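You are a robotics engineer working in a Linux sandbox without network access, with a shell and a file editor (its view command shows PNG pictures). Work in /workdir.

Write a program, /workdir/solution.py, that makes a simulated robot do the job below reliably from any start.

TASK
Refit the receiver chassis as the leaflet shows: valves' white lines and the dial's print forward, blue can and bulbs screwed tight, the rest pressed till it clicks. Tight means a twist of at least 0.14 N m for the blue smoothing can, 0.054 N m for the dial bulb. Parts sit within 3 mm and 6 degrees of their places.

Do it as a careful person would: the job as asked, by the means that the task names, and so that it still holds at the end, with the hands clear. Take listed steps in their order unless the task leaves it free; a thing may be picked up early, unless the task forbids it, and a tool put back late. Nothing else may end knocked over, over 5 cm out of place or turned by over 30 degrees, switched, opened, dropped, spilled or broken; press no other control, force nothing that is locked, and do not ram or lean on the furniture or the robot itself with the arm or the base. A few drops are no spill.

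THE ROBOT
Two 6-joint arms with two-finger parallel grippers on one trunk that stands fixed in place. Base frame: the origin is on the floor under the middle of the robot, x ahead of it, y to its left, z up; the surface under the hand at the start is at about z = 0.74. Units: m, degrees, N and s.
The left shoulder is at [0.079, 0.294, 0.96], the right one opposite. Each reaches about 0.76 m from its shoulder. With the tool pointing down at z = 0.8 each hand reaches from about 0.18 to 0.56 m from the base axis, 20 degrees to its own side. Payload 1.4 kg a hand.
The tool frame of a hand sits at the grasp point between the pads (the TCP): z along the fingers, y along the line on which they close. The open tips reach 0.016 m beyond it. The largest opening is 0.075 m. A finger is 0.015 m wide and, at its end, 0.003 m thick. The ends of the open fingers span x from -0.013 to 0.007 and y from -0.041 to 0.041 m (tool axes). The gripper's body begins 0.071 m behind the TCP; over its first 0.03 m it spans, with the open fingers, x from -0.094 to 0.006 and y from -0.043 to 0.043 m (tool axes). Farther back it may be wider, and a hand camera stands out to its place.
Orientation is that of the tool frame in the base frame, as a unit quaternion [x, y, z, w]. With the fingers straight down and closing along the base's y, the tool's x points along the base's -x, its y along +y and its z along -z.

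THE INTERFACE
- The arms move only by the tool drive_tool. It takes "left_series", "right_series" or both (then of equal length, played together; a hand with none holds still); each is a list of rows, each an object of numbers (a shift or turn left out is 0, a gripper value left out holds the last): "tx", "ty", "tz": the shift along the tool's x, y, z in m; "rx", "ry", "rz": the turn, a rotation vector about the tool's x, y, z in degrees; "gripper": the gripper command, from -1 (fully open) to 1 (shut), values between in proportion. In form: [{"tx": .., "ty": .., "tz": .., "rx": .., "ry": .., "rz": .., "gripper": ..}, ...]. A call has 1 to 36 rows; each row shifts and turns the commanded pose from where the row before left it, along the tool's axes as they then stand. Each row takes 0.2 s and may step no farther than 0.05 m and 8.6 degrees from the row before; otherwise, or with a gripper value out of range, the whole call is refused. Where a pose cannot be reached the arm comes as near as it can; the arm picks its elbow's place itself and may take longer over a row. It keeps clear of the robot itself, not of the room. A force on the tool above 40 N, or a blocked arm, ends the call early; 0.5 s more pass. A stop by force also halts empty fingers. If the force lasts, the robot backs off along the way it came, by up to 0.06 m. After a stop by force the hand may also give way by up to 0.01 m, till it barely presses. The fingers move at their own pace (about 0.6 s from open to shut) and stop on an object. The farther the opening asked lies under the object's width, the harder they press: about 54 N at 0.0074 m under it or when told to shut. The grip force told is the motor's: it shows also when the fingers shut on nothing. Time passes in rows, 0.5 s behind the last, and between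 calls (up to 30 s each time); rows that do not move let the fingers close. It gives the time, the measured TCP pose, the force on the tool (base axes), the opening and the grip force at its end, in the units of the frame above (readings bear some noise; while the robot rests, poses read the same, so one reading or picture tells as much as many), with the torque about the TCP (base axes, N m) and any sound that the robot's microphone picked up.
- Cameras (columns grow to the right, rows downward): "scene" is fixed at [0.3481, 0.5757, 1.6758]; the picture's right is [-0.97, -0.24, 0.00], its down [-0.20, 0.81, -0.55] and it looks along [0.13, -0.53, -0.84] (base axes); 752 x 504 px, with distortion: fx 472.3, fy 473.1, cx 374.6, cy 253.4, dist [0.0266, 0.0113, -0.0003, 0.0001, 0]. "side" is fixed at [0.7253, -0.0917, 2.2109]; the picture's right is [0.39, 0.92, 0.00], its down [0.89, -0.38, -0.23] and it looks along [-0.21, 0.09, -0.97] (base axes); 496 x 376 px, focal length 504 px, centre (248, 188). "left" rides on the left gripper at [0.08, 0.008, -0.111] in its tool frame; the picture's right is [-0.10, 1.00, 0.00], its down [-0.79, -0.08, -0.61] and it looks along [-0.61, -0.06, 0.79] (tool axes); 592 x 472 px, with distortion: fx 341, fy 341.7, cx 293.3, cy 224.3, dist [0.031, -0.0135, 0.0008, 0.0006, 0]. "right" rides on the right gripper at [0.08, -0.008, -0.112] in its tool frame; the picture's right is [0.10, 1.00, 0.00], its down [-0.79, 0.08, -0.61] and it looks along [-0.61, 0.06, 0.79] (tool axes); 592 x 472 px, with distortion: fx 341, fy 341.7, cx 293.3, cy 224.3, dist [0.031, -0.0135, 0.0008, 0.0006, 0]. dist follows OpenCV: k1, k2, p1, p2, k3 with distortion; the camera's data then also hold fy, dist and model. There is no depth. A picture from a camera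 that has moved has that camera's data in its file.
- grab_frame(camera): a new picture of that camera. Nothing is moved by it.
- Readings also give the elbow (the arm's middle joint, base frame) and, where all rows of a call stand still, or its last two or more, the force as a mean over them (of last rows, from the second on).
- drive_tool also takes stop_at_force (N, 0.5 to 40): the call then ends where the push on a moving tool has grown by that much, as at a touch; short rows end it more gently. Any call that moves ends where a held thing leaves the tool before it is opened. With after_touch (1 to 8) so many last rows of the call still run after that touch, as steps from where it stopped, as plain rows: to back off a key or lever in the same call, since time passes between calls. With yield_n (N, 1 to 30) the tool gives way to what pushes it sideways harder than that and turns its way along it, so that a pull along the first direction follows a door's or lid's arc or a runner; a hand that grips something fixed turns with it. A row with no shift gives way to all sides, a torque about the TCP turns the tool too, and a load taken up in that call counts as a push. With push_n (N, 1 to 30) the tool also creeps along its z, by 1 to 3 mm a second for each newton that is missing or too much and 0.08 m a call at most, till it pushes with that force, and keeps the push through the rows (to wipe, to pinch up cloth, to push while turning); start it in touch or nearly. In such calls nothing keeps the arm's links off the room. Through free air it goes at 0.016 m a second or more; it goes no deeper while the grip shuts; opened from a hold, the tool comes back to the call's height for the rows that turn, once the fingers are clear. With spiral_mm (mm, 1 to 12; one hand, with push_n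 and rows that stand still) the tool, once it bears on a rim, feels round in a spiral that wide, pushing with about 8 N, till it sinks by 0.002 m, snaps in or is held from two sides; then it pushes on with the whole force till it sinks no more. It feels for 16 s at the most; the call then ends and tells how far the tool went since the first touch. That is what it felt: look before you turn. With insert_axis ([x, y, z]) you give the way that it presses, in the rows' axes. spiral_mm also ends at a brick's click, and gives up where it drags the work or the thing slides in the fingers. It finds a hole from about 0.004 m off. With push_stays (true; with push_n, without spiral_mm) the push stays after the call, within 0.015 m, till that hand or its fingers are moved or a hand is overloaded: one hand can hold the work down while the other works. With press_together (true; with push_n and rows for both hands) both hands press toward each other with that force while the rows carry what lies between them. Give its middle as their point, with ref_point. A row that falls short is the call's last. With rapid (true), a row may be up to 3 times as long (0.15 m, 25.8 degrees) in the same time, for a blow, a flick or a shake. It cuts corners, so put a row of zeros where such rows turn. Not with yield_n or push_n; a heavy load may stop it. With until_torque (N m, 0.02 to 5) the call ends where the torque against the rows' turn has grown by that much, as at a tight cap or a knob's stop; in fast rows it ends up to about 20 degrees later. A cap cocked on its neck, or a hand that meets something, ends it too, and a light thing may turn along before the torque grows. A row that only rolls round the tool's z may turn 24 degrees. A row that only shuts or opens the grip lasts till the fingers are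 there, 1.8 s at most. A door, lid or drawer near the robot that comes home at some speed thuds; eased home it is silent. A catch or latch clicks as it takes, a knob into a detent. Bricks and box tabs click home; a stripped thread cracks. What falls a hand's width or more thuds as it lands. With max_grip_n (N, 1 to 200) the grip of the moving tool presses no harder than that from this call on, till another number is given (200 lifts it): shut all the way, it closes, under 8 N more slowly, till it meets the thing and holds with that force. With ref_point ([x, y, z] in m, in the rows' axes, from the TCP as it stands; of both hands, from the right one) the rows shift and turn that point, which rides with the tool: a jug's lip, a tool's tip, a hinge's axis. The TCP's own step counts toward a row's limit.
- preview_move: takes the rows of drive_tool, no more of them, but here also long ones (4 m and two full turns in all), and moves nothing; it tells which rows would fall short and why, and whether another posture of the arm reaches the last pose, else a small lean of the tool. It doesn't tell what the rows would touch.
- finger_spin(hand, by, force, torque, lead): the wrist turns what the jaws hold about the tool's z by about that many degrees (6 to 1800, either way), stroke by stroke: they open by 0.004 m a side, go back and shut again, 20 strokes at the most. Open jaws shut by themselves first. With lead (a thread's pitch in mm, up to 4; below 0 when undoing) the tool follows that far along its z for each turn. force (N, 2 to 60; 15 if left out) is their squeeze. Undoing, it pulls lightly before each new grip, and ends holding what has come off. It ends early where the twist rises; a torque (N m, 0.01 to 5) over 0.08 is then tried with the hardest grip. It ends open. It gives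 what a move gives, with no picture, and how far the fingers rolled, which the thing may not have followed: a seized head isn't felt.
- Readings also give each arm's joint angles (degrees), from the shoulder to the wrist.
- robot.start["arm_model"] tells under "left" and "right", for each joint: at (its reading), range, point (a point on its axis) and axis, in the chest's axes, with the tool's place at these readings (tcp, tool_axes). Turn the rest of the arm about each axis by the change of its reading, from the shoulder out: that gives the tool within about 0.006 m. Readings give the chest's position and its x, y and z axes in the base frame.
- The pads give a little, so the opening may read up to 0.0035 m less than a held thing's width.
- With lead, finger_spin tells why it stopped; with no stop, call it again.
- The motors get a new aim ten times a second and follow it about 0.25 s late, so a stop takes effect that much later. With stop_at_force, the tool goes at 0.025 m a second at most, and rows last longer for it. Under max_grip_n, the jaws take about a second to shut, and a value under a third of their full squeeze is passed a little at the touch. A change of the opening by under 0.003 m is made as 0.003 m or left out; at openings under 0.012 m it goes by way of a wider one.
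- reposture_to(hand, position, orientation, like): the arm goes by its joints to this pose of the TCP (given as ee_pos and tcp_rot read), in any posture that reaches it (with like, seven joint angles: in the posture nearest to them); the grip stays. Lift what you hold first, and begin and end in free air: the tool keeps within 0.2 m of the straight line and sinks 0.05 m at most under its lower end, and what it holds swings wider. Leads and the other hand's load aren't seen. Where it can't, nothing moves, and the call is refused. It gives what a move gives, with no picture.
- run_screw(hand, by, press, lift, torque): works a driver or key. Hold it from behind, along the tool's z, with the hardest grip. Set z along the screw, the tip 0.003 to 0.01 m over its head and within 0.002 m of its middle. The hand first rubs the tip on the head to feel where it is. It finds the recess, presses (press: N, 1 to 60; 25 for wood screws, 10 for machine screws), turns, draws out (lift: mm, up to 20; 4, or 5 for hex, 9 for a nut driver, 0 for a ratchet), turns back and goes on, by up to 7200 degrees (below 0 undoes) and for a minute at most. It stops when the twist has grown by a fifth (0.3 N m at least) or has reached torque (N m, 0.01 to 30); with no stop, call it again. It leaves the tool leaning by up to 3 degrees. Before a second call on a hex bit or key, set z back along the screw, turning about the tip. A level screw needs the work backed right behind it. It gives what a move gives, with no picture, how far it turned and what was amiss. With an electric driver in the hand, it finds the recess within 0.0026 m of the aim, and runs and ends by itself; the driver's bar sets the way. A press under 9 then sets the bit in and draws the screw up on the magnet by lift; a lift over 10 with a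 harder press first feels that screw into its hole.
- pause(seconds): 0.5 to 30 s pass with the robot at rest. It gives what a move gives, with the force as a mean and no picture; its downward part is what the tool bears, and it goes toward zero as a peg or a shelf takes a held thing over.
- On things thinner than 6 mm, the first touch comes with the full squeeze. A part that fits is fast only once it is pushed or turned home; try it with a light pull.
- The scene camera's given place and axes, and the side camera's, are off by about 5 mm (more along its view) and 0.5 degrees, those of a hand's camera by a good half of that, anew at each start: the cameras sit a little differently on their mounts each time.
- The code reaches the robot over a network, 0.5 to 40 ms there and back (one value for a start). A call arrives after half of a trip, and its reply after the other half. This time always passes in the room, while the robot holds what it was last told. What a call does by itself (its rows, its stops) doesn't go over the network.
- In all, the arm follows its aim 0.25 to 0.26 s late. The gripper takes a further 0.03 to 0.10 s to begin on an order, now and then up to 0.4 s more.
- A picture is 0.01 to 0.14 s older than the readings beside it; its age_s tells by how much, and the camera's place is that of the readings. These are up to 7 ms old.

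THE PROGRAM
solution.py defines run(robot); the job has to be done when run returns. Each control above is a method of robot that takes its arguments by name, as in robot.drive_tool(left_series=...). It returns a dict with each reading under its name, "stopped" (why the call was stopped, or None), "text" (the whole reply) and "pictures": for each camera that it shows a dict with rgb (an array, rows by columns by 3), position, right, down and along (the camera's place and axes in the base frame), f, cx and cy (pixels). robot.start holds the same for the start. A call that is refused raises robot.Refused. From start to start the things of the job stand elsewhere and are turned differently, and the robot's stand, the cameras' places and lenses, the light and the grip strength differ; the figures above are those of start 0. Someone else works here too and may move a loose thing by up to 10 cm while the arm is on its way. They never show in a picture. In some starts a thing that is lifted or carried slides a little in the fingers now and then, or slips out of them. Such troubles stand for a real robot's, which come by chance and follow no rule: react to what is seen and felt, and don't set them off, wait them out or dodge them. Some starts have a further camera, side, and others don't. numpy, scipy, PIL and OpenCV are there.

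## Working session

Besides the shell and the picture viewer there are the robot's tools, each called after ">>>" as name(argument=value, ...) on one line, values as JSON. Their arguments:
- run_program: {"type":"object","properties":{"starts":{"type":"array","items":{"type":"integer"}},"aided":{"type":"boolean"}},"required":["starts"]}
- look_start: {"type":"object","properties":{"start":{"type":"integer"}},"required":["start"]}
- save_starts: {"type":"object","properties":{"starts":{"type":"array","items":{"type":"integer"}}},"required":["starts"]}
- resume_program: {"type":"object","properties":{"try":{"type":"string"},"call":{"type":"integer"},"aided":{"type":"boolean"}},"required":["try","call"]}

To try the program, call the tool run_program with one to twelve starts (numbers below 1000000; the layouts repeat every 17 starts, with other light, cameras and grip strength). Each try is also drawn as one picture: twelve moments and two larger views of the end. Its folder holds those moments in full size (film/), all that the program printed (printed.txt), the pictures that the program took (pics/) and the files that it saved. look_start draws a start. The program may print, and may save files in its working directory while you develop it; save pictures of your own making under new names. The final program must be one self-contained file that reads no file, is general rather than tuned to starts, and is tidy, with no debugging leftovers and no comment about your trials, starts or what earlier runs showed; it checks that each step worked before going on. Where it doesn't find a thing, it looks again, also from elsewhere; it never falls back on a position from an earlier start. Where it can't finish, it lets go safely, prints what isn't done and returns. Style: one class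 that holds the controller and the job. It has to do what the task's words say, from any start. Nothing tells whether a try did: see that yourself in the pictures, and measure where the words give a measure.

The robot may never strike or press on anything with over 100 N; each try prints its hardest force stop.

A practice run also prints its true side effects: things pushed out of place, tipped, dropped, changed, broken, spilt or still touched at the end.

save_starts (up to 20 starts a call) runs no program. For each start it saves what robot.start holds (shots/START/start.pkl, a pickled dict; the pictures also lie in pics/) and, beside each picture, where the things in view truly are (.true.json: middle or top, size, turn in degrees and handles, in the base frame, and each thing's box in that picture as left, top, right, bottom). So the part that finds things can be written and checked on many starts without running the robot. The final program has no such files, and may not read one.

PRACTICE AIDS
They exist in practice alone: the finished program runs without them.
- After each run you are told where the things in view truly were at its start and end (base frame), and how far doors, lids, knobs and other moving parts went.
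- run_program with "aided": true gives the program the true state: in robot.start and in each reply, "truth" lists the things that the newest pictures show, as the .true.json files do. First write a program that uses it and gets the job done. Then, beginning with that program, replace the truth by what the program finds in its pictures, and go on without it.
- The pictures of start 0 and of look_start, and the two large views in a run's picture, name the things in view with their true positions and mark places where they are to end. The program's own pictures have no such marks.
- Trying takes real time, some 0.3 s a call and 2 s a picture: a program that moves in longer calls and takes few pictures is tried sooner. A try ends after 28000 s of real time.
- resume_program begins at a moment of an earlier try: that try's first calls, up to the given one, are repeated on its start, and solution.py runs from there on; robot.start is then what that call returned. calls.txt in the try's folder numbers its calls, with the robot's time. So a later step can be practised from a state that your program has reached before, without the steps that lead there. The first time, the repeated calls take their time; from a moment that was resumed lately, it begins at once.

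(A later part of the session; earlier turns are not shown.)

>>> run_program(starts=[2])

```text
start 2: the program ran to its end; ended at 22 s after 24 calls; force stops 0; side effects: none; picture: runs/002_start2/film.png
truly, at the start (base frame, m): receiver chassis middle [0.528, -0.003, 0.784], turned -87.0 degrees; black dial glass middle [0.461, -0.401, 0.774], turned -154.0 degrees; red valve middle [0.543, 0.222, 0.787], turned -64.0 degrees; gold valve middle [0.479, 0.221, 0.787], turned -124.0 degrees; grey valve middle [0.541, 0.288, 0.783], turned -79.0 degrees; glass valve middle [0.605, 0.289, 0.792], turned -104.0 degrees; black valve middle [0.607, 0.223, 0.789], turned -49.0 degrees; cream tuning drum middle [0.477, 0.287, 0.758], turned -89.0 degrees; copper coil can middle [0.562, -0.226, 0.779], turned -91.0 degrees; silver valve screen middle [0.453, 0.362, 0.771], turned -93.0 degrees; copper coil can middle [0.561, -0.292, 0.779], turned -91.0 degrees; silver valve screen middle [0.703, 0.371, 0.771], turned -78.0 degrees; blue smoothing can middle [0.497, -0.291, 0.781], turned -91.0 degrees; green voltage plug middle [0.498, -0.225, 0.758], turned -91.0 degrees; dial bulb middle [0.434, -0.223, 0.761], turned -91.0 degrees; dial bulb middle [0.433, -0.289, 0.761], turned -91.0 degrees
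truly, at the end (base frame, m): receiver chassis middle [0.528, -0.003, 0.784], turned -87.0 degrees; black dial glass middle [0.461, -0.401, 0.774], turned -154.0 degrees; red valve middle [0.543, 0.222, 0.787], turned -64.0 degrees; gold valve middle [0.479, 0.221, 0.787], turned -124.0 degrees; grey valve middle [0.541, 0.288, 0.783], turned -79.0 degrees; glass valve middle [0.605, 0.289, 0.792], turned -104.0 degrees; black valve middle [0.607, 0.223, 0.789], turned -49.0 degrees; cream tuning drum middle [0.477, 0.287, 0.758], turned -89.0 degrees; copper coil can middle [0.562, -0.226, 0.779], turned -91.0 degrees; silver valve screen middle [0.453, 0.362, 0.771], turned -93.0 degrees; copper coil can middle [0.561, -0.292, 0.779], turned -91.0 degrees; silver valve screen middle [0.703, 0.371, 0.771], turned -78.0 degrees; blue smoothing can middle [0.497, -0.291, 0.781], turned -91.0 degrees; green voltage plug middle [0.498, -0.225, 0.758], turned -91.0 degrees; dial bulb middle [0.434, -0.223, 0.761], turned -91.0 degrees; dial bulb middle [0.433, -0.289, 0.761], turned -91.0 degrees
, 0.0]
right_finger_gap: 0.0749
right_gripper_force: 0.0
right_joint angles: [42.4, 13.4, 0.0, 90.4, 75.9, 89.7, 42.4]
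right_elbow: [0.1202, -0.245, 1.217]
left joints allow a turn about the tool's z of: [130.0, -110.0]
chest position: [0.0001, -0.0002, 0.96]
chest axes: [[1.0, 0.0, 0.0], [0.0, 1.0, 0.0], [0.0, 0.0, 1.0]]
['stopped', 'text', 'time', 'left_ee_pos', 'left_tcp_rot', 'left_contact_force', 'left_ft_torque', 'left_finger_gap', 'left_gripper_force', 'left_joint angles', 'left_elbow', 'left hand out of reach, approached as far as the arm can', 'right_ee_pos', 'right_tcp_rot', 'right_contact_force', 'right_ft_torque', 'right_finger_gap', 'right_gripper_force', 'right_joint angles', 'right_elbow', "left joints allow a turn about the tool's z of", 'chest position', 'chest axes', 'pictures']
right go [ 0.3 -0.3  1. ] err [ 0.0016 -0.001   0.0002] [-0.4584 -0.3438  0.    ] None [] F [1.4, 0.8, -0.1] 4.3 1.08
left go [0.5  0.   1.05] err [-0.0215  0.0601 -0.0165] [-0.0365  0.2237  0.0914] None [] F [-4.8, 4.1, -3.1] 6.8 1.24
snap left None 0.79
taken ['stopped', 'text', 'taken', 'pictures']
left go [0.74 0.13 1.02] err [-0.1407 -0.0034  0.0014] [-0.3353 -3.1866 -0.13  ] None [] F [-3.8, 1.2, -1.9] 8.7 0.96
snap left None 0.47
left go [0.7  0.13 0.95] err [-0.1364 -0.0033 -0.0123] [ 0.0775 -1.7671 -0.277 ] None [] F [3.0, -0.7, 0.1] 9.9 0.61
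snap left None 0.46
left go [0.67 0.13 0.89] err [-0.1335 -0.0056 -0.0085] [-0.0819 -2.3349 -0.3057] None [] F [3.4, -0.8, 0.3] 11.0 0.63
snap left None 0.5
left go [0.74 0.   1.02] err [-0.1589  0.0353 -0.0394] [-0.1912 -2.7258 -0.4592] None [] F [-0.4, 0.0, 0.3] 12.8 0.92
snap left None 0.66
left go [0.7  0.   0.95] err [-0.1583  0.0356 -0.0534] [ 0.6133 -1.4501 -0.3569] None [] F [2.0, -1.5, -0.1] 14.0 0.62
snap left None 0.48
left go [0.67 0.   0.89] err [-0.1524  0.0335 -0.0454] [-0.2034 -2.4701 -0.3467] None [] F [5.3, -3.7, -0.8] 15.2 0.61
snap left None 0.48
left go [ 0.74 -0.13  1.02] err [-0.1836  0.0856 -0.0922] [-0.3876 -2.9267 -0.2696] None [] F [-0.9, 0.1, 0.5] 16.7 0.81
snap left None 0.48
left go [ 0.7  -0.13  0.95] err [-0.1861  0.0876 -0.1032] [ 0.4825 -1.6932 -0.3949] None [] F [3.4, -2.2, -1.6] 17.9 0.65
snap left None 0.66
left go [ 0.67 -0.13  0.89] err [-0.1712  0.0831 -0.078 ] [ 0.443  -5.1829  0.2884] None [] F [2.6, -3.4, 6.7] 19.1 0.76
snap left None 0.46
snap scene None 0.62
left go [0.5 0.1 1. ] err [-0.1827  0.0841 -0.1058] [-0.1146 -2.9787 -0.3437] None [] F [2.7, -2.2, -0.1] 21.9 1.55
```

```bash
cd /workdir; ls -R runs; head -50 runs/002_start2/printed.txt; cat runs/002_start2/calls.txt | cut -c1-200 | head
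```

```text
runs:
002_start2

runs/002_start2:
calls.txt
film
film.png
pics
printed.txt
solution.py

runs/002_start2/film:
00_0s.png
01_0s.png
02_7s.png
03_7s.png
04_13s.png
05_13s.png
06_18s.png
07_18s.png
08_19s.png
09_19s.png
10_22s.png
11_22s.png

runs/002_start2/pics:
000_left.json
000_left.png
000_right.json
000_right.png
000_scene.json
000_scene.png
000_side.json
000_side.png
005_left.json
005_left.png
007_left.json
007_left.png
009_left.json
009_left.png
011_left.json
011_left.png
014_left.json
014_left.png
016_left.json
016_left.png
018_left.json
018_left.png
020_left.json
020_left.png
023_left.json
023_left.png
025_left.json
025_left.png
026_scene.json
026_scene.png
/workdir/runs/002_start2
left go [0.34 0.2  1.05] err [-0.0206  0.0614 -0.0181] [-0.1146 -0.1146 -0.2292] None [] F [-2.0, 0.8, -1.1] 2.2 1.24
time: 2.2
left_ee_pos: [0.3194, 0.2614, 1.0319]
left_tcp_rot: [0.002, 1.0, -0.001, 0.001]
left_contact_force: [-2.0, 0.8, -1.1]
left_ft_torque: [-0.05, 0.02, -0.07]
left_finger_gap: 0.0749
left_gripper_force: 0.1
left_joint angles: [7.3, 8.3, 0.0, 83.7, 87.8, 90.0, 7.1]
left_elbow: [0.118, 0.293, 1.221]
left hand out of reach, approached as far as the arm can: row 8 (row 8: joint 4 at its end (1 is at the shoulder); short by 0.008 m and 0.0 degrees)
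right_ee_pos: [0.2625, -0.0736, 0.9762]
right_tcp_rot: [0.0, 1.0, 0.003, 0.0]
right_contact_force: [0.2, 0.2, 0.4]
right_ft_torque: [0.03, 0.0, 0.0]
right_finger_gap: 0.0749
right_gripper_force: 0.0
right_joint angles: [42.4, 13.4, 0.0, 90.4, 75.9, 89.7, 42.4]
right_elbow: [0.1202, -0.245, 1.217]
left joints allow a turn about the tool's z of: [130.0, -110.0]
chest position: [0.0001, -0.0002, 0.96]
chest axes: [[1.0, 0.0, 0.0], [0.0, 1.0, 0.0], [0.0, 0.0, 1.0]]
['stopped', 'text', 'time', 'left_ee_pos', 'left_tcp_rot', 'left_contact_force', 'left_ft_torque', 'left_finger_gap', 'left_gripper_force', 'left_joint angles', 'left_elbow', 'left hand out of reach, approached as far as the arm can', 'right_ee_pos', 'right_tcp_rot', 'right_contact_force', 'right_ft_torque', 'right_finger_gap', 'right_gripper_force', 'right_joint angles', 'right_elbow', "left joints allow a turn about the tool's z of", 'chest position', 'chest axes', 'pictures']
right go [ 0.3 -0.3  1. ] err [ 0.0016 -0.001   0.0002] [-0.4584 -0.3438  0.    ] None [] F [1.4, 0.8, -0.1] 4.3 1.08
left go [0.5  0.   1.05] err [-0.0215  0.0601 -0.0165] [-0.0365  0.2237  0.0914] None [] F [-4.8, 4.1, -3.1] 6.8 1.24
snap left None 0.79
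taken ['stopped', 'text', 'taken', 'pictures']
left go [0.74 0.13 1.02] err [-0.1407 -0.0034  0.0014] [-0.3353 -3.1866 -0.13  ] None [] F [-3.8, 1.2, -1.9] 8.7 0.96
snap left None 0.47
left go [0.7  0.13 0.95] err [-0.1364 -0.0033 -0.0123] [ 0.0775 -1.7671 -0.277 ] None [] F [3.0, -0.7, 0.1] 9.9 0.61
snap left None 0.46
left go [0.67 0.13 0.89] err [-0.1335 -0.0056 -0.0085] [-0.0819 -2.3349 -0.3057] None [] F [3.4, -0.8, 0.3] 11.0 0.63
snap left None 0.5
left go [0.74 0.   1.02] err [-0.1589  0.0353 -0.0394] [-0.1912 -2.7258 -0.4592] None [] F [-0.4, 0.0, 0.3] 12.8 0.92
snap left None 0.66
left go [0.7  0.   0.95] err [-0.1583  0.0356 -0.0534] [ 0.6133 -1.4501 -0.3569] None [] F [2.0, -1.5, -0.1] 14.0 0.62
snap left None 0.48
left go [0.67 0.   0.89] err [-0.1524  0.0335 -0.0454] [-0.2034 -2.4701 -0.3467] None [] F [5.3, -3.7, -0.8] 15.2 0.61
snap left None 0.48
left go [ 0.74 -0.13  1.02] err [-0.1836  0.0856 -0.0922] [-0.3876 -2.9267 -0.2696] None [] F [-0.9, 0.1, 0.5] 16.7 0.81
snap left None 0.48
left go [ 0.7  -0.13  0.95] err [-0.1861  0.0876 -0.1032] [ 0.4825 -1.6932 -0.3949] None [] F [3.4, -2.2, -1.6] 17.9 0.65
snap left None 0.66
left go [ 0.67 -0.13  0.89] err [-0.1712  0.0831 -0.078 ] [ 0.443  -5.1829  0.2884] None [] F [2.6, -3.4, 6.7] 19.1 0.76
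snap left None 0.46
snap scene None 0.62
left go [0.5 0.1 1. ] err [-0.1827  0.0841 -0.1058] [-0.1146 -2.9787 -0.3437] None [] F [2.7, -2.2, -0.1] 21.9 1.55
1 2.2 s drive_tool
2 4.3 s drive_tool
3 6.8 s drive_tool
4 6.9 s grab_frame
5 8.7 s drive_tool
6 8.7 s grab_frame
7 9.9 s drive_tool
8 9.9 s grab_frame
9 11.0 s drive_tool
10 11.1 s grab_frame
```

View /workdir/runs/002_start2/film.png

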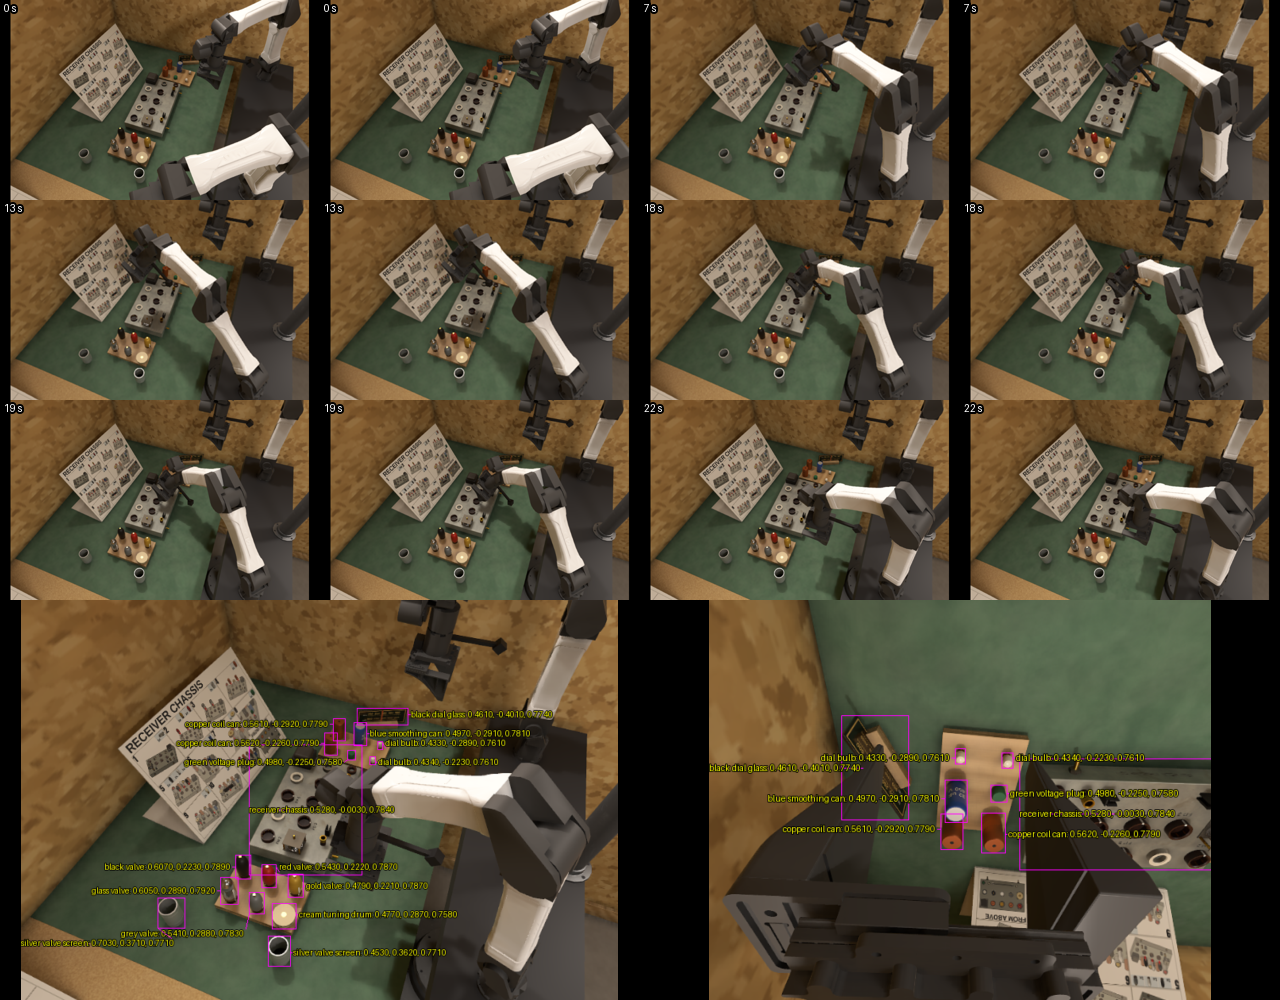

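```bash
cd /workdir; cat > mont.py <<'E'
import cv2,numpy as np,sys,glob
# usage: mont.py out cols scale rot files...
out,cols,sc,rot=sys.argv[1],int(sys.argv[2]),float(sys.argv[3]),int(sys.argv[4])
ims=[]
for f in sys.argv[5:]:
    crop=None
    if '@' in f: f,c=f.split('@'); crop=list(map(int,c.split(',')))
    im=cv2.imread(f)
    if crop: im=im[crop[1]:crop[3],crop[0]:crop[2]]
    if rot: im=im[::-1,::-1].copy()
    im=cv2.resize(im,None,fx=sc,fy=sc,interpolation=cv2.INTER_CUBIC if sc>1 else cv2.INTER_AREA)
    cv2.putText(im,f.split('/')[-1][:-4],(3,12),0,0.45,(0,255,255),1)
    ims.append(im)
H=max(i.shape[0] for i in ims);W=max(i.shape[1] for i in ims)
ims=[cv2.copyMakeBorder(i,0,H-i.shape[0],0,W-i.shape[1],0) for i in ims]
while len(ims)%cols: ims.append(np.zeros_like(ims[0]))
cv2.imwrite(out,np.vstack([np.hstack(ims[k:k+cols]) for k in range(0,len(ims),cols)]))
E
P=runs/002_start2/pics; python mont.py v/a.png 2 1.2 1 $P/007_left.png $P/009_left.png $P/014_left.png $P/020_left.png
```

```text
(no output)
```

View /workdir/v/a.png

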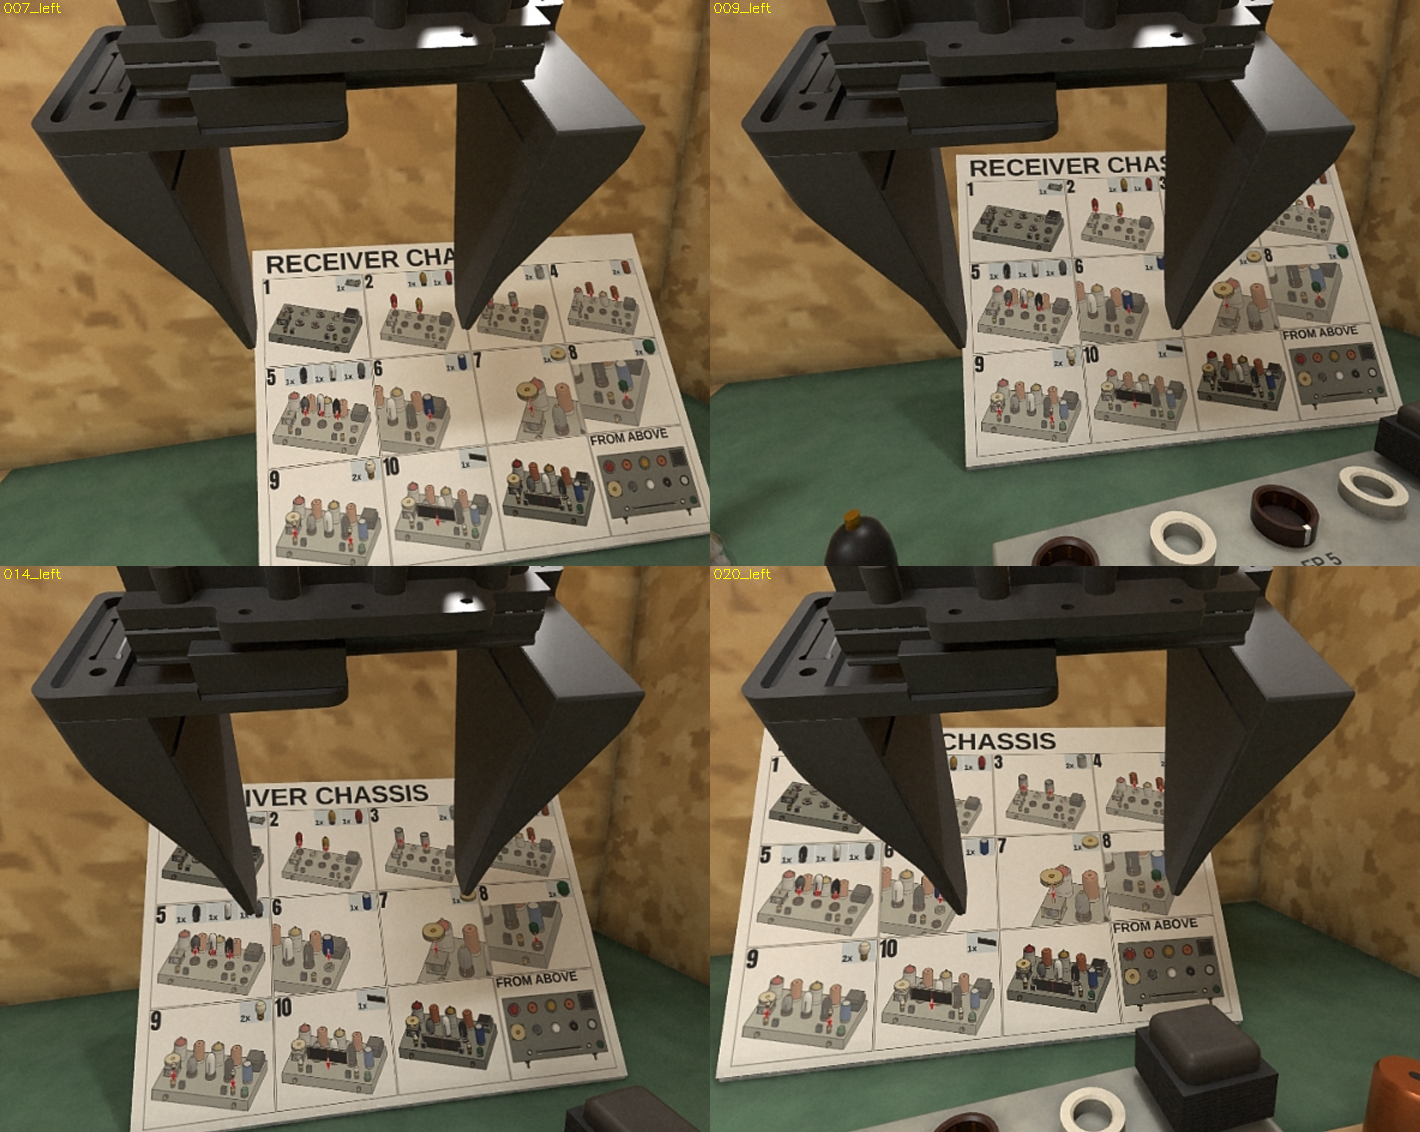

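```bash
cd /workdir; df -h . | tail -1; pip list 2>/dev/null | head -50; which gcc g++ cc; cat > lib0.py <<'E'
import numpy as np, cv2, pickle, os, time
from scipy.spatial.transform import Rotation as Ro
np.set_printoptions(precision=4,suppress=True,linewidth=200)
DOWN=np.diag([-1.,1,-1])
def rot(v): return cv2.Rodrigues(np.asarray(v,float))[0]
def rvec(R): return Ro.from_matrix(R).as_rotvec()
def Rz(d): return rot([0,0,np.radians(d)])
def Ry(d): return rot([0,np.radians(d),0])
def Rx(d): return rot([np.radians(d),0,0])
def ori(yaw=0,pitch=0): return Rz(yaw)@Ry(-pitch)@DOWN
def T(R=None,p=(0,0,0)):
    M=np.eye(4)
    if R is not None: M[:3,:3]=R
    M[:3,3]=p; return M
def inv(M): return T(M[:3,:3].T,-M[:3,:3].T@M[:3,3])
def app(M,P): return np.asarray(P)@M[:3,:3].T+M[:3,3]
class Arm:
    def __init__(s,m,chest):
        k=[0,1,3,4,5,6]
        s.at=np.array(m['at'])[k]; s.rng=np.array(m['range'])[k]
        s.pt=np.array(m['point'])[k]+chest; s.ax=np.array(m['axis'])[k]; s.ax/=np.linalg.norm(s.ax,axis=1)[:,None]
        U,_,V=np.linalg.svd(np.array(m['tool_axes']).T)
        s.T0=T(U@V,np.array(m['tcp'])+chest)
        s.side=-s.ax[0,2]
    def fk(s,q,jac=False):
        M=np.eye(4); A=[];P=[]
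        for i in range(6):
            A.append(M[:3,:3]@s.ax[i]);P.append(app(M,s.pt[i]))
            R=rot(s.ax[i]*np.radians(q[i]-s.at[i])); M=M@T(R,s.pt[i]-R@s.pt[i])
        M=M@s.T0
        if jac:
            A=np.array(A);P=np.array(P)
            return M,np.vstack([np.cross(A,M[:3,3]-P).T,A.T]),P
        return M
    def ik(s,M):
        R=M[:3,:3]; W=M[:3,3]-0.044*R[:,0]-0.1663*R[:,2]
        d=W-s.pt[0]; az=np.arctan2(d[1],d[0]); L=rot([0,0,-az])@R
        z=L[:,2]; b=np.arcsin(np.clip(z[1],-1,1)); a=np.arctan2(z[0],z[2])%(2*np.pi)
        B=rot([0,a,0])@rot([-b,0,0]); C=B.T@L; c=np.arctan2(C[1,0],C[0,0])
        r=np.hypot(d[0],d[1])-0.02-0.074*np.sin(a); h=W[2]-s.pt[1,2]-0.074*np.cos(a)
        l1,l2=0.264,0.2523; ce=(r*r+h*h-l1*l1-l2*l2)/(2*l1*l2)
        if abs(ce)>1: return None
        e=np.arccos(ce); q2=np.arctan2(r,h)-np.arctan2(l2*np.sin(e),l1+l2*np.cos(e))
        az,q2,e,a,b,c=np.degrees([az,q2,e,a,b,c]); q3=e+13.76
        return np.array([-s.side*az,q2,q3,a-q2-q3,90+s.side*b,-s.side*c])
    def ok(s,q,m=3): return q is not None and q[2]>25 and np.all(q>s.rng[:,0]+m) and np.all(q<s.rng[:,1]-m)
def Q(r,h): return np.array(r[h+'_joint angles'])[[0,1,3,4,5,6]]
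def POSE(r,h): return T(Ro.from_quat(r[h+'_tcp_rot']).as_matrix(),r[h+'_ee_pos'])
def diff(A,B): return np.r_[(A[:3,3]-B[:3,3])*1000,np.degrees(rvec(A[:3,:3]@B[:3,:3].T))].round(2)
STD=('stopped','text','time','pictures','truth','chest position','chest axes')
class J:
    def __init__(s,r):
        s.r=r; s.last=r.start; s.log=[]
        s.arm={h:Arm(r.start['arm_model'][h],np.array([0,0,.96])) for h in('left','right')}
        s.cmd={h:POSE(s.last,h) for h in s.arm}
        pickle.dump({k:v for k,v in r.start.items()},open('start.pkl','wb'))
    def rows(s,A,Ts,g=None):
        out=[]
        for B in Ts:
            D=inv(A)@B; r=np.degrees(rvec(D[:3,:3]))
            out.append(dict(zip(('tx','ty','tz','rx','ry','rz'),map(float,np.r_[D[:3,3],r]))))
            if g is not None: out[-1]['gripper']=float(g)
            A=B
        return out
    def extra(s,r):
        return {k:v for k,v in r.items() if k not in STD and not k.startswith(('left_','right_')) and 'allow a turn' not in k}
    def call(s,h,rows,tag='',**kw):
        t0=time.time()
        s.last=r=s.r.drive_tool(**{h+'_series':rows},**kw)
        print(f"{r['time']:.1f}",h,tag,len(rows),'at',r[h+'_ee_pos'],'err',diff(POSE(r,h),s.cmd[h]),'q',Q(r,h),'F',r[h+'_contact_force'],r[h+'_ft_torque'],'gap',r[h+'_finger_gap'],r[h+'_gripper_force'],r['stopped'] or '',s.extra(r) or '',round(time.time()-t0,1))
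        return r
    def path(s,h,M,joint,step=0.035,ang=7):
        A=s.cmd[h]; a=s.arm[h]
        if joint:
            q0=a.ik(A);q1=a.ik(M)
            assert a.ok(q1),(q1,M)
            f=lambda u:a.fk(q0+(q1-q0)*u)
        else:
            v=rvec(M[:3,:3]@A[:3,:3].T)
            f=lambda u:T(rot(v*u)@A[:3,:3],A[:3,3]+(M[:3,3]-A[:3,3])*u)
        n=1
        while 1:
            Ts=[A]+[f((i+1)/n) for i in range(n-1)]+[M]
            d=np.array([diff(x,y) for x,y in zip(Ts[1:],Ts)])
            w=max(np.linalg.norm(d[:,:3],axis=1).max()/1000/step,np.linalg.norm(d[:,3:],axis=1).max()/ang)
            if w<=1: return Ts[1:]
            n=max(n+1,int(n*w))
    def go(s,h,M,g=None,joint=True,step=0.035,ang=7,**kw):
        Ts=s.path(h,M,joint,step,ang)
        for i in range(0,len(Ts),36):
            rows=s.rows(s.cmd[h],Ts[i:i+36],g); s.cmd[h]=Ts[i:i+36][-1]
            r=s.call(h,rows,'go',**kw)
        return r
    def snap(s,c,tag=''):
        r=s.r.grab_frame(camera=c)
        p=dict(r['pictures'][c]); n=len(s.log)
        os.makedirs('my',exist_ok=True)
        cv2.imwrite(f'my/{n:03d}.png',p['rgb'][:,:,::-1])
        s.log.append(dict(cam=c,tag=tag,pic={k:v for k,v in p.items() if k!='rgb'},read={k:v for k,v in s.last.items() if k!='pictures'},truth=r.get('truth'),cmd=dict(s.cmd)))
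        pickle.dump(s.log,open('log.pkl','wb'))
        print('  snap',n,c,tag)
        return r
E
python -c "
from lib0 import *
d=pickle.load(open('shots/2/start.pkl','rb'))
rs=np.random.RandomState(0)
for h in ('left','right'):
    a=Arm(d['arm_model'][h],np.array([0,0,.96]))
    print(a.at,a.ik(a.T0))
    for i in range(4):
        q=a.at+rs.uniform(-40,40,6); print(q, a.ik(a.fk(q))-q)
for i in range(5):
    d=pickle.load(open(f'shots/{i}/start.pkl','rb'))
    for h in ('left','right'):
        p=d['pictures'][h]; C=T(np.array([p['right'],p['down'],p['along']]).T,p['position'])
        X=inv(POSE(d,h))@C
        print(h,X[:3,3],np.degrees(rvec(X[:3,:3])),p['f'],p['fy'],p['cx'],p['cy'],p['dist'])
"
```

```text
/dev/vda        252G  1.5G   80G   2% /
[-36.16   4.27 101.11  74.1   90.73 -36.11] [-36.1585   4.2516 101.1212  74.1048  90.7253 -36.1045]
[-32.2549  21.4851 109.3311  77.6907  84.6224 -24.4385] [-0.0001 -0.0192  0.0055  0.0108 -0.0073  0.0034]
[-41.153   35.6118 138.203   64.7753 114.068  -33.7984] [ 0.0078 -0.0324  0.0114  0.0214 -0.0158  0.0057]
[-30.7164  38.3177  66.7929  41.0703  52.3475  -9.5004] [-0.0053 -0.0252  0.0338 -0.0112 -0.005  -0.0005]
[-13.9075  33.871  139.3995  98.0327  87.6483 -13.6677] [ 0.0032 -0.0223 -0.0022  0.0221 -0.0133 -0.0013]
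[42.41 13.44 90.37 75.94 89.7  42.39] [42.4065 13.423  90.3838 75.9432 89.7007 42.39  ]
[ 11.872   24.6337  61.8383 111.5135  91.4479  35.563 ] [-0.0022 -0.0198  0.0226 -0.0028  0.0014  0.0013]
[23.5744 35.3787 86.862  81.4147 51.2032 51.8008] [-0.009  -0.0159  0.0188  0.0027  0.0044 -0.0042]
[ 51.3777  22.7947 125.8698  90.4856  78.4606  37.3526] [-0.0066 -0.0199  0.0105  0.01    0.0065  0.0008]
[ 58.2205 -21.742  103.7113  89.591   66.5306  12.7041] [-0.0071 -0.0173  0.0037  0.0163 -0.0003 -0.0027]
left [ 0.0805  0.0095 -0.11  ] [-28.494  -31.4151  91.7808] 341.0 341.7 293.3 224.3 [ 0.031  -0.0135  0.0008  0.0006  0.    ]
right [ 0.079  -0.0068 -0.111 ] [-30.4344 -27.8195  81.1811] 341.0 341.7 293.3 224.3 [ 0.031  -0.0135  0.0008  0.0006  0.    ]
left [ 0.0806  0.0096 -0.1105] [-28.3395 -31.4707  91.8141] 341.0 341.7 293.3 224.3 [ 0.031  -0.0135  0.0008  0.0006  0.    ]
right [ 0.0794 -0.0072 -0.111 ] [-30.5497 -27.7885  81.1894] 341.0 341.7 293.3 224.3 [ 0.031  -0.0135  0.0008  0.0006  0.    ]
left [ 0.0787  0.0085 -0.1106] [-28.3677 -31.4448  91.8858] 341.0 341.7 293.3 224.3 [ 0.031  -0.0135  0.0008  0.0006  0.    ]
right [ 0.0794 -0.0085 -0.1112] [-30.5844 -27.685   81.1874] 341.0 341.7 293.3 224.3 [ 0.031  -0.0135  0.0008  0.0006  0.    ]
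left [ 0.0814  0.0068 -0.1103] [-28.4848 -31.3194  91.756 ] 341.0 341.7 293.3 224.3 [ 0.031  -0.0135  0.0008  0.0006  0.    ]
right [ 0.0811 -0.0071 -0.1107] [-30.5214 -27.7755  80.9859] 341.0 341.7 293.3 224.3 [ 0.031  -0.0135  0.0008  0.0006  0.    ]
left [ 0.0805  0.0093 -0.1107] [-28.5317 -31.2879  91.7712] 341.0 341.7 293.3 224.3 [ 0.031  -0.0135  0.0008  0.0006  0.    ]
right [ 0.0794 -0.007  -0.1109] [-30.5818 -27.7051  81.1196] 341.0 341.7 293.3 224.3 [ 0.031  -0.0135  0.0008  0.0006  0.    ]which: no gcc in (/usr/local/sbin:/usr/local/bin:/usr/sbin:/usr/bin:/sbin:/bin)
which: no g++ in (/usr/local/sbin:/usr/local/bin:/usr/sbin:/usr/bin:/sbin:/bin)
which: no cc in (/usr/local/sbin:/usr/local/bin:/usr/sbin:/usr/bin:/sbin:/bin)
```

```bash
cd /workdir; cat >> lib0.py <<'E'
class Cam:
    def __init__(s,p):
        s.K=np.array([[p['f'],0,p['cx']],[0,p.get('fy',p['f']),p['cy']],[0,0,1.]]); s.D=np.array(p.get('dist',np.zeros(5)),float)
        U,_,V=np.linalg.svd(np.array([p['right'],p['down'],p['along']]).T)
        s.T=T(U@V,p['position']); s.rgb=p.get('rgb')
    def pc(s,P):
        P=np.asarray(P,float); x=P[...,0]/P[...,2];y=P[...,1]/P[...,2]; r=x*x+y*y; k1,k2,p1,p2,_=s.D
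        k=1+k1*r+k2*r*r
        return np.stack([s.K[0,0]*(x*k+2*p1*x*y+p2*(r+2*x*x))+s.K[0,2],s.K[1,1]*(y*k+p1*(r+2*y*y)+2*p2*x*y)+s.K[1,2]],-1)
    def proj(s,P): return s.pc(app(inv(s.T),P))
    def rayc(s,uv):
        n=cv2.undistortPoints(np.array(uv,float).reshape(-1,1,2),s.K,s.D).reshape(-1,2)
        return np.c_[n,np.ones(len(n))]
    def onz(s,uv,z):
        d=s.rayc(uv)@s.T[:3,:3].T; o=s.T[:3,3]
        return o+d*((z-o[2])/d[:,2:])
E
python -c "
from lib0 import *
d=pickle.load(open('shots/2/start.pkl','rb'))
c=Cam(d['pictures']['scene'])
print(c.onz([(229,305),(334,173)],0.74))
for z in (0.95,1.0,1.05): print(c.onz([(123,187),(264,60)],z))
a=Arm(d['arm_model']['left'],np.array([0,0,.96]))
for x,y,z in [(0.67,0.11,.85),(0.67,0.0,.85),(0.67,-0.06,.85),(0.61,-0.05,.85),(0.55,-0.1,.81),(0.55,0.1,.81),(0.61,0.12,.84),(0.58,0,.85),(0.58,-.06,.85),(.4,.23,.8),(.64,.3,.8),(.7,.4,.78)]:
    az=np.degrees(np.arctan2(y-.3,x-.06))
    print((x,y,z),round(az),[(dy,[ (min(l),max(l)) if l else None for l in [[p for p in range(-20,90) if a.ok(a.ik(T(ori(az+dy,p),(x,y,z))))]]][0]) for dy in (0,15,30,45,60,90)])
"
```

```text
[[ 0.7512  0.1878  0.74  ]
 [ 0.7175 -0.2308  0.74  ]]
[[ 0.9473  0.1426  0.95  ]
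 [ 0.912  -0.3054  0.95  ]]
[[ 0.8985  0.1765  1.    ]
 [ 0.8657 -0.2395  1.    ]]
[[ 0.8496  0.2103  1.05  ]
 [ 0.8194 -0.1736  1.05  ]]
(0.67, 0.11, 0.85) -17 [(0, (39, 89)), (15, (40, 89)), (30, (44, 89)), (45, (52, 89)), (60, (71, 89)), (90, None)]
(0.67, 0.0, 0.85) -26 [(0, (49, 89)), (15, (51, 89)), (30, (56, 89)), (45, (67, 89)), (60, None), (90, None)]
(0.67, -0.06, 0.85) -31 [(0, (58, 89)), (15, (59, 89)), (30, (66, 89)), (45, (85, 89)), (60, None), (90, None)]
(0.61, -0.05, 0.85) -32 [(0, (42, 89)), (15, (43, 89)), (30, (47, 89)), (45, (56, 89)), (60, (77, 89)), (90, None)]
(0.55, -0.1, 0.81) -39 [(0, (36, 89)), (15, (37, 89)), (30, (40, 89)), (45, (47, 89)), (60, (67, 89)), (90, None)]
(0.55, 0.1, 0.81) -22 [(0, (12, 85)), (15, (12, 86)), (30, (12, 89)), (45, (12, 89)), (60, (13, 89)), (90, None)]
(0.61, 0.12, 0.84) -18 [(0, (25, 89)), (15, (25, 89)), (30, (27, 89)), (45, (31, 89)), (60, (40, 89)), (90, None)]
(0.58, 0, 0.85) -30 [(0, (30, 89)), (15, (31, 89)), (30, (33, 89)), (45, (39, 89)), (60, (53, 89)), (90, None)]
(0.58, -0.06, 0.85) -35 [(0, (38, 89)), (15, (39, 89)), (30, (42, 89)), (45, (50, 89)), (60, (68, 89)), (90, None)]
(0.4, 0.23, 0.8) -12 [(0, (-20, 67)), (15, (-20, 69)), (30, (-20, 74)), (45, (-20, 82)), (60, (-20, 85)), (90, (-20, 51))]
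(0.64, 0.3, 0.8) 0 [(0, (23, 89)), (15, (24, 89)), (30, (25, 89)), (45, (29, 89)), (60, (37, 89)), (90, None)]
(0.7, 0.4, 0.78) 9 [(0, (39, 89)), (15, (40, 89)), (30, (44, 89)), (45, (52, 89)), (60, (76, 89)), (90, None)]
```

```bash
cd /workdir; cat > solution.py <<'E'
import sys; sys.path.insert(0,'/workdir')
from lib0 import *
def run(robot):
    j=J(robot)
    def P(h,x,y,z,pitch,dy=0):
        az=np.degrees(np.arctan2(y-(.3 if h=='left' else -.3),x-.06))
        while not j.arm[h].ok(j.arm[h].ik(T(ori(az+dy,pitch),(x,y,z)))) and pitch<85: pitch+=2
        return T(ori(az+dy,pitch),(x,y,z))
    park={'left':P('left',.28,.42,1.0,15),'right':P('right',.28,-.34,1.0,15)}
    j.go('right',park['right'])
    for h,s in(('left',1),('right',-1)):
        j.go(h,park[h])
        for g in (0,0.5,1,-1):
            j.call(h,[dict(gripper=g)]); j.snap(h,'fing')
        j.go(h,P(h,.55,s*.15,1.0,45))
        for y in (0.12,0.03):
            for x,z in((0.76,0.98),(0.74,0.92),(0.71,0.87))[::1 if y>0.1 else -1]:
                j.go(h,P(h,x-(0.02 if y<.1 else 0),s*y,z,45,s*12)); j.snap(h,'leaf')
        j.go(h,P(h,.5,s*.15,0.98,25))
        for x,y,z,p,dy in[(.56,.08,.98,15,0),(.56,.0,.95,20,0),(.54,.1,.88,10,0),(.5,.1,.86,0,20),(.5,.0,.86,15,20),(.56,.0,.86,35,0),(.58,.1,.86,35,0),(.5,.1,.85,40,15),(.47,.05,.83,45,25),(.42,0.0,.83,45,30),(.42,0.08,.80,50,25),(.42,0.1,.9,20,20),
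                        (.54,.26,.95,5,0),(.56,.26,.87,25,0),(.5,.26,.87,35,0),(.42,.26,.85,45,0),(.39,.26,.81,50,0),(.42,.3,.87,30,30),(.48,.38,.86,20,20),(.46,.39,.84,35,50)]:
            j.go(h,P(h,x,s*y,z,p,s*dy)); j.snap(h,'view')
        j.go(h,park[h])
    j.snap('scene'); j.snap('side')
E
```

```text
(no output)
```

>>> run_program(starts=[2], aided=true)

```text
start 2: the program ran to its end; ended at 98 s after 131 calls; force stops 0; side effects: none; picture: runs/003_start2/film.png
truly, at the start (base frame, m): receiver chassis middle [0.528, -0.003, 0.784], turned -87.0 degrees; black dial glass middle [0.461, -0.401, 0.774], turned -154.0 degrees; red valve middle [0.543, 0.222, 0.787], turned -64.0 degrees; gold valve middle [0.479, 0.221, 0.787], turned -124.0 degrees; grey valve middle [0.541, 0.288, 0.783], turned -79.0 degrees; glass valve middle [0.605, 0.289, 0.792], turned -104.0 degrees; black valve middle [0.607, 0.223, 0.789], turned -49.0 degrees; cream tuning drum middle [0.477, 0.287, 0.758], turned -89.0 degrees; copper coil can middle [0.562, -0.226, 0.779], turned -91.0 degrees; silver valve screen middle [0.453, 0.362, 0.771], turned -93.0 degrees; copper coil can middle [0.561, -0.292, 0.779], turned -91.0 degrees; silver valve screen middle [0.703, 0.371, 0.771], turned -78.0 degrees; blue smoothing can middle [0.497, -0.291, 0.781], turned -91.0 degrees; green voltage plug middle [0.498, -0.225, 0.758], turned -91.0 degrees; dial bulb middle [0.434, -0.223, 0.761], turned -91.0 degrees; dial bulb middle [0.433, -0.289, 0.761], turned -91.0 degrees
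truly, at the end (base frame, m): receiver chassis middle [0.528, -0.003, 0.784], turned -87.0 degrees; black dial glass middle [0.461, -0.401, 0.774], turned -154.0 degrees; red valve middle [0.543, 0.222, 0.787], turned -64.0 degrees; gold valve middle [0.479, 0.221, 0.787], turned -124.0 degrees; grey valve middle [0.541, 0.288, 0.783], turned -79.0 degrees; glass valve middle [0.605, 0.289, 0.792], turned -104.0 degrees; black valve middle [0.607, 0.223, 0.789], turned -49.0 degrees; cream tuning drum middle [0.477, 0.287, 0.758], turned -89.0 degrees; copper coil can middle [0.562, -0.226, 0.779], turned -91.0 degrees; silver valve screen middle [0.453, 0.362, 0.771], turned -93.0 degrees; copper coil can middle [0.561, -0.292, 0.779], turned -91.0 degrees; silver valve screen middle [0.703, 0.371, 0.771], turned -78.0 degrees; blue smoothing can middle [0.497, -0.291, 0.781], turned -91.0 degrees; green voltage plug middle [0.498, -0.225, 0.758], turned -91.0 degrees; dial bulb middle [0.434, -0.223, 0.761], turned -91.0 degrees; dial bulb middle [0.433, -0.289, 0.761], turned -91.0 degrees
nap 48 right view
80.5 right go 3 at [0.4193, 0.0002, 0.8259] err [-0.7   0.2  -4.1   0.14  0.43 -0.05] q [ 46.   30.  111.9  -0.4 114.5  27.7] F [-1.4, -1.1, 0.3] [0.01, -0.04, 0.03] gap 0.0749 0.0   0.7
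  snap 49 right view
82.0 right go 3 at [0.4193, -0.0785, 0.7975] err [-0.7   1.5  -2.5   0.08 -0.1  -0.07] q [ 38.9  26.4 132.3 -23.9 114.3  22.2] F [-0.5, -0.6, -1.2] [0.03, -0.06, -0.01] gap 0.0749 0.1   0.9
  snap 50 right view
83.6 right go 5 at [0.4177, -0.0997, 0.8955] err [-2.3   0.3  -4.5  -0.12  0.46  0.02] q [30.  24.5 93.8 43.5 97.  19.8] F [-2.0, -0.5, -1.6] [-0.01, -0.06, -0.04] gap 0.0749 0.1   0.9
  snap 51 right view
86.0 right go 7 at [0.542, -0.2615, 0.9496] err [ 2.   -1.5  -0.4  -0.16 -0.46 -0.17] q [ 4.6 52.5 34.4 79.7 90.2  0. ] F [8.6, 0.1, 2.9] [-0.03, 0.02, -0.02] gap 0.0749 0.1   1.2
  snap 52 right view
87.2 right go 3 at [0.5626, -0.2585, 0.8666] err [ 2.6   1.5  -3.4  -0.11  0.26  0.1 ] q [ 4.7 42.2 73.6 39.5 90.1  0.1] F [5.3, 0.0, 0.8] [0.0, 0.06, 0.03] gap 0.0749 0.1   0.6
  snap 53 right view
88.2 right go 2 at [0.5016, -0.2603, 0.8669] err [ 1.6  -0.3  -3.1   0.08  0.17 -0.12] q [  5.1  21.8 109.2  14.1  90.    0.1] F [4.4, 0.3, 0.0] [0.0, 0.07, 0.0] gap 0.0749 0.0   0.6
  snap 54 right view
89.4 right go 3 at [0.4225, -0.2605, 0.8484] err [ 2.5  -0.5  -1.6  -0.08  0.03 -0.17] q [  6.2   5.  142.3 -12.2  90.   -0.1] F [2.6, 1.0, 1.4] [0.0, 0.05, -0.01] gap 0.0749 0.1   0.7
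  snap 55 right view
90.5 right go 2 at [0.3918, -0.2599, 0.8095] err [ 1.8   0.1  -0.5   0.16 -0.5  -0.15] q [  6.9   9.  157.5 -37.1  90.1   0.1] F [0.7, 0.0, 3.1] [-0.04, 0.07, 0.01] gap 0.0749 0.1   0.6
  snap 56 right view
92.5 right go 7 at [0.419, -0.2981, 0.8685] err [-1.    1.9  -1.5   0.1  -0.26  0.29] q [  4.2   9.9 122.   22.2 106.1  30.3] F [-2.6, 0.1, -0.3] [0.05, -0.04, 0.05] gap 0.0749 0.1   1.2
  snap 57 right view
93.7 right go 3 at [0.4792, -0.3786, 0.8597] err [-0.8   1.4  -0.3   0.   -0.08 -0.08] q [-9.8 29.8 94.4 36.9 97.1 19.9] F [-5.4, 0.0, -0.3] [-0.08, -0.05, 0.02] gap 0.0749 0.0   0.7
  snap 58 right view
95.5 right go 6 at [0.4594, -0.3903, 0.837] err [-0.6  -0.3  -3.    0.18  0.14 -0.09] q [ -5.8  25.3 109.6  24.4 118.6  51.6] F [4.9, -0.2, -0.7] [0.05, 0.07, 0.04] gap 0.0749 0.1   1.0
  snap 59 right view
97.9 right go 9 at [0.2812, -0.3393, 0.9975] err [ 1.2   0.7  -2.5  -0.13 -0.11 -0.24] q [-10.  -14.7 112.7  66.8  90.2   0.5] F [2.2, 0.0, 1.8] [-0.03, -0.05, -0.01] gap 0.0749 0.0   1.3
  snap 60 scene 
  snap 61 side
```

```bash
cd /workdir; P=runs/003_start2/my; python mont.py v/a.png 3 1.1 1 $P/004.png $P/005.png $P/006.png $P/034.png $P/035.png $P/036.png
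```

```text
(no output)
```

View /workdir/v/a.png

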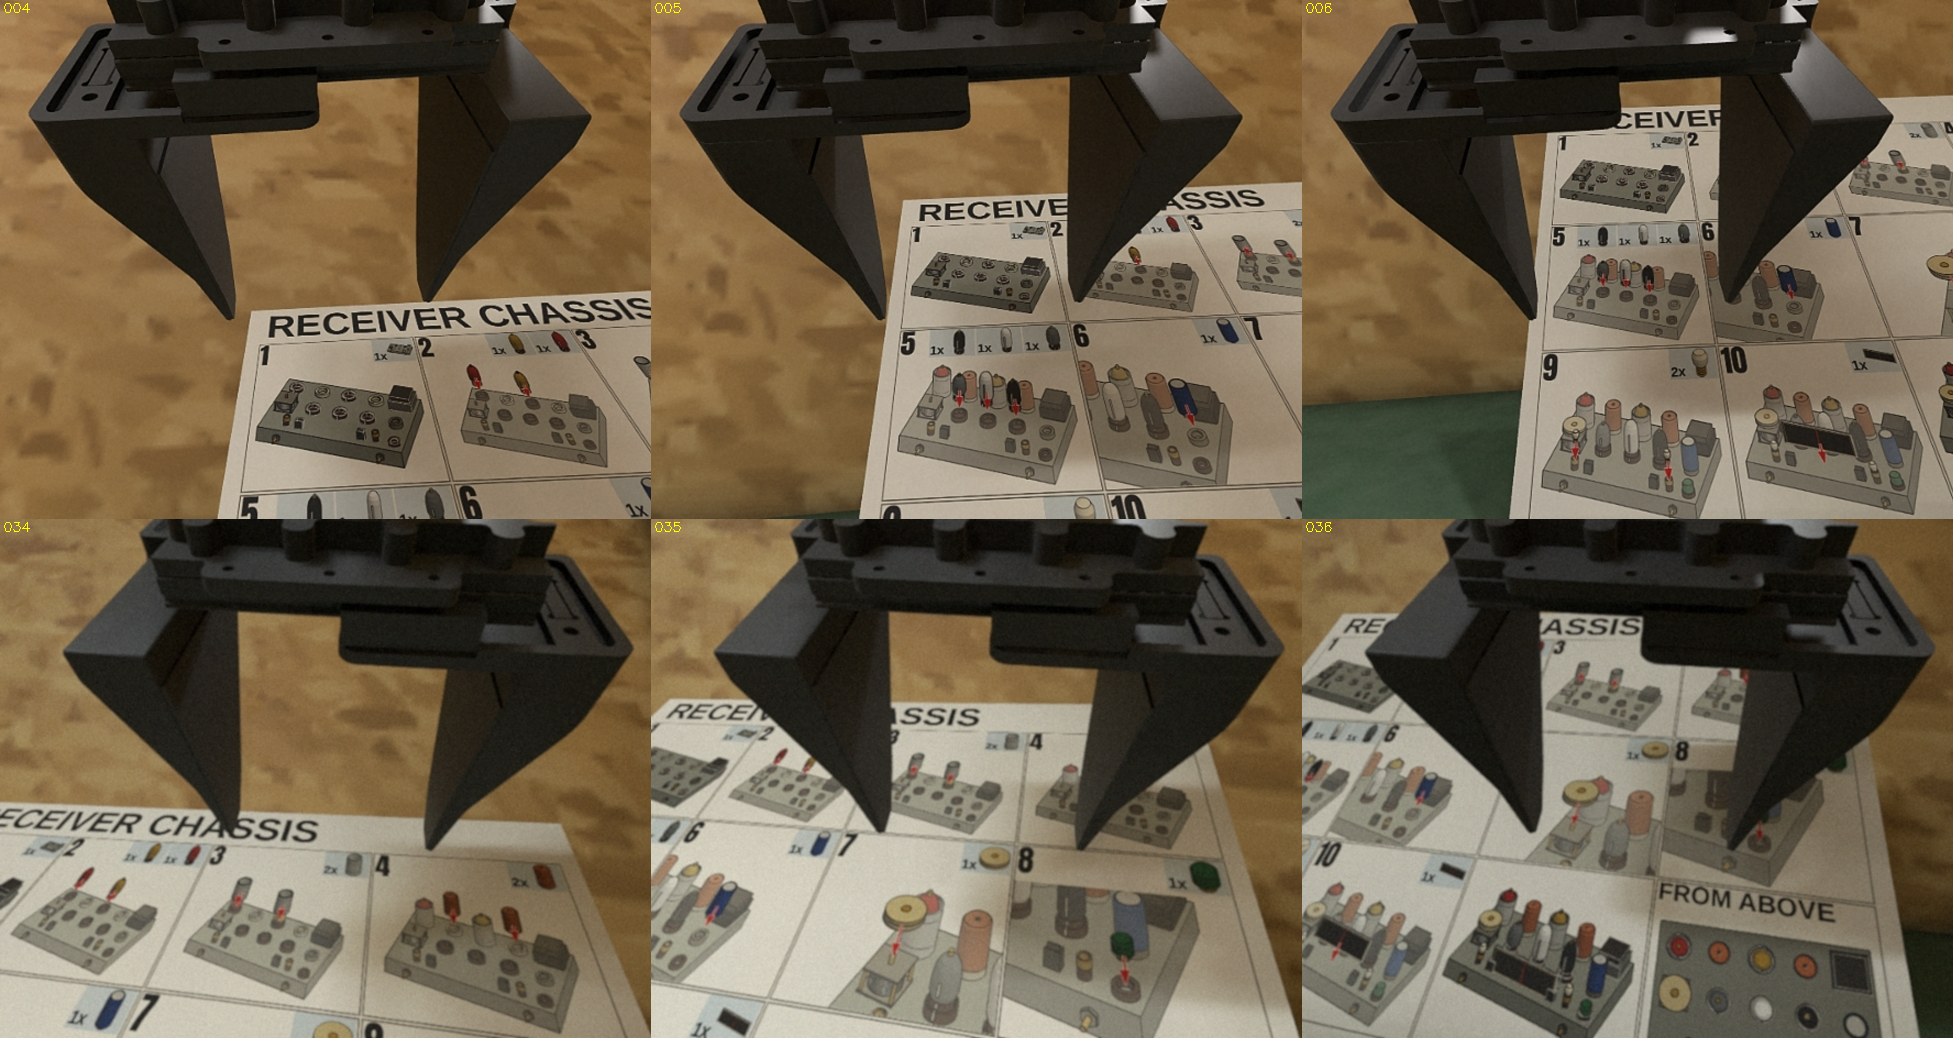

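```bash
cd /workdir; P=runs/003_start2/my; python mont.py v/a.png 3 1.1 1 $P/010.png $P/012.png $P/013.png $P/014.png $P/015.png $P/019.png; python mont.py v/b.png 3 1.1 1 $P/022.png $P/023.png $P/024.png $P/026.png $P/027.png $P/028.png
```

```text
(no output)
```

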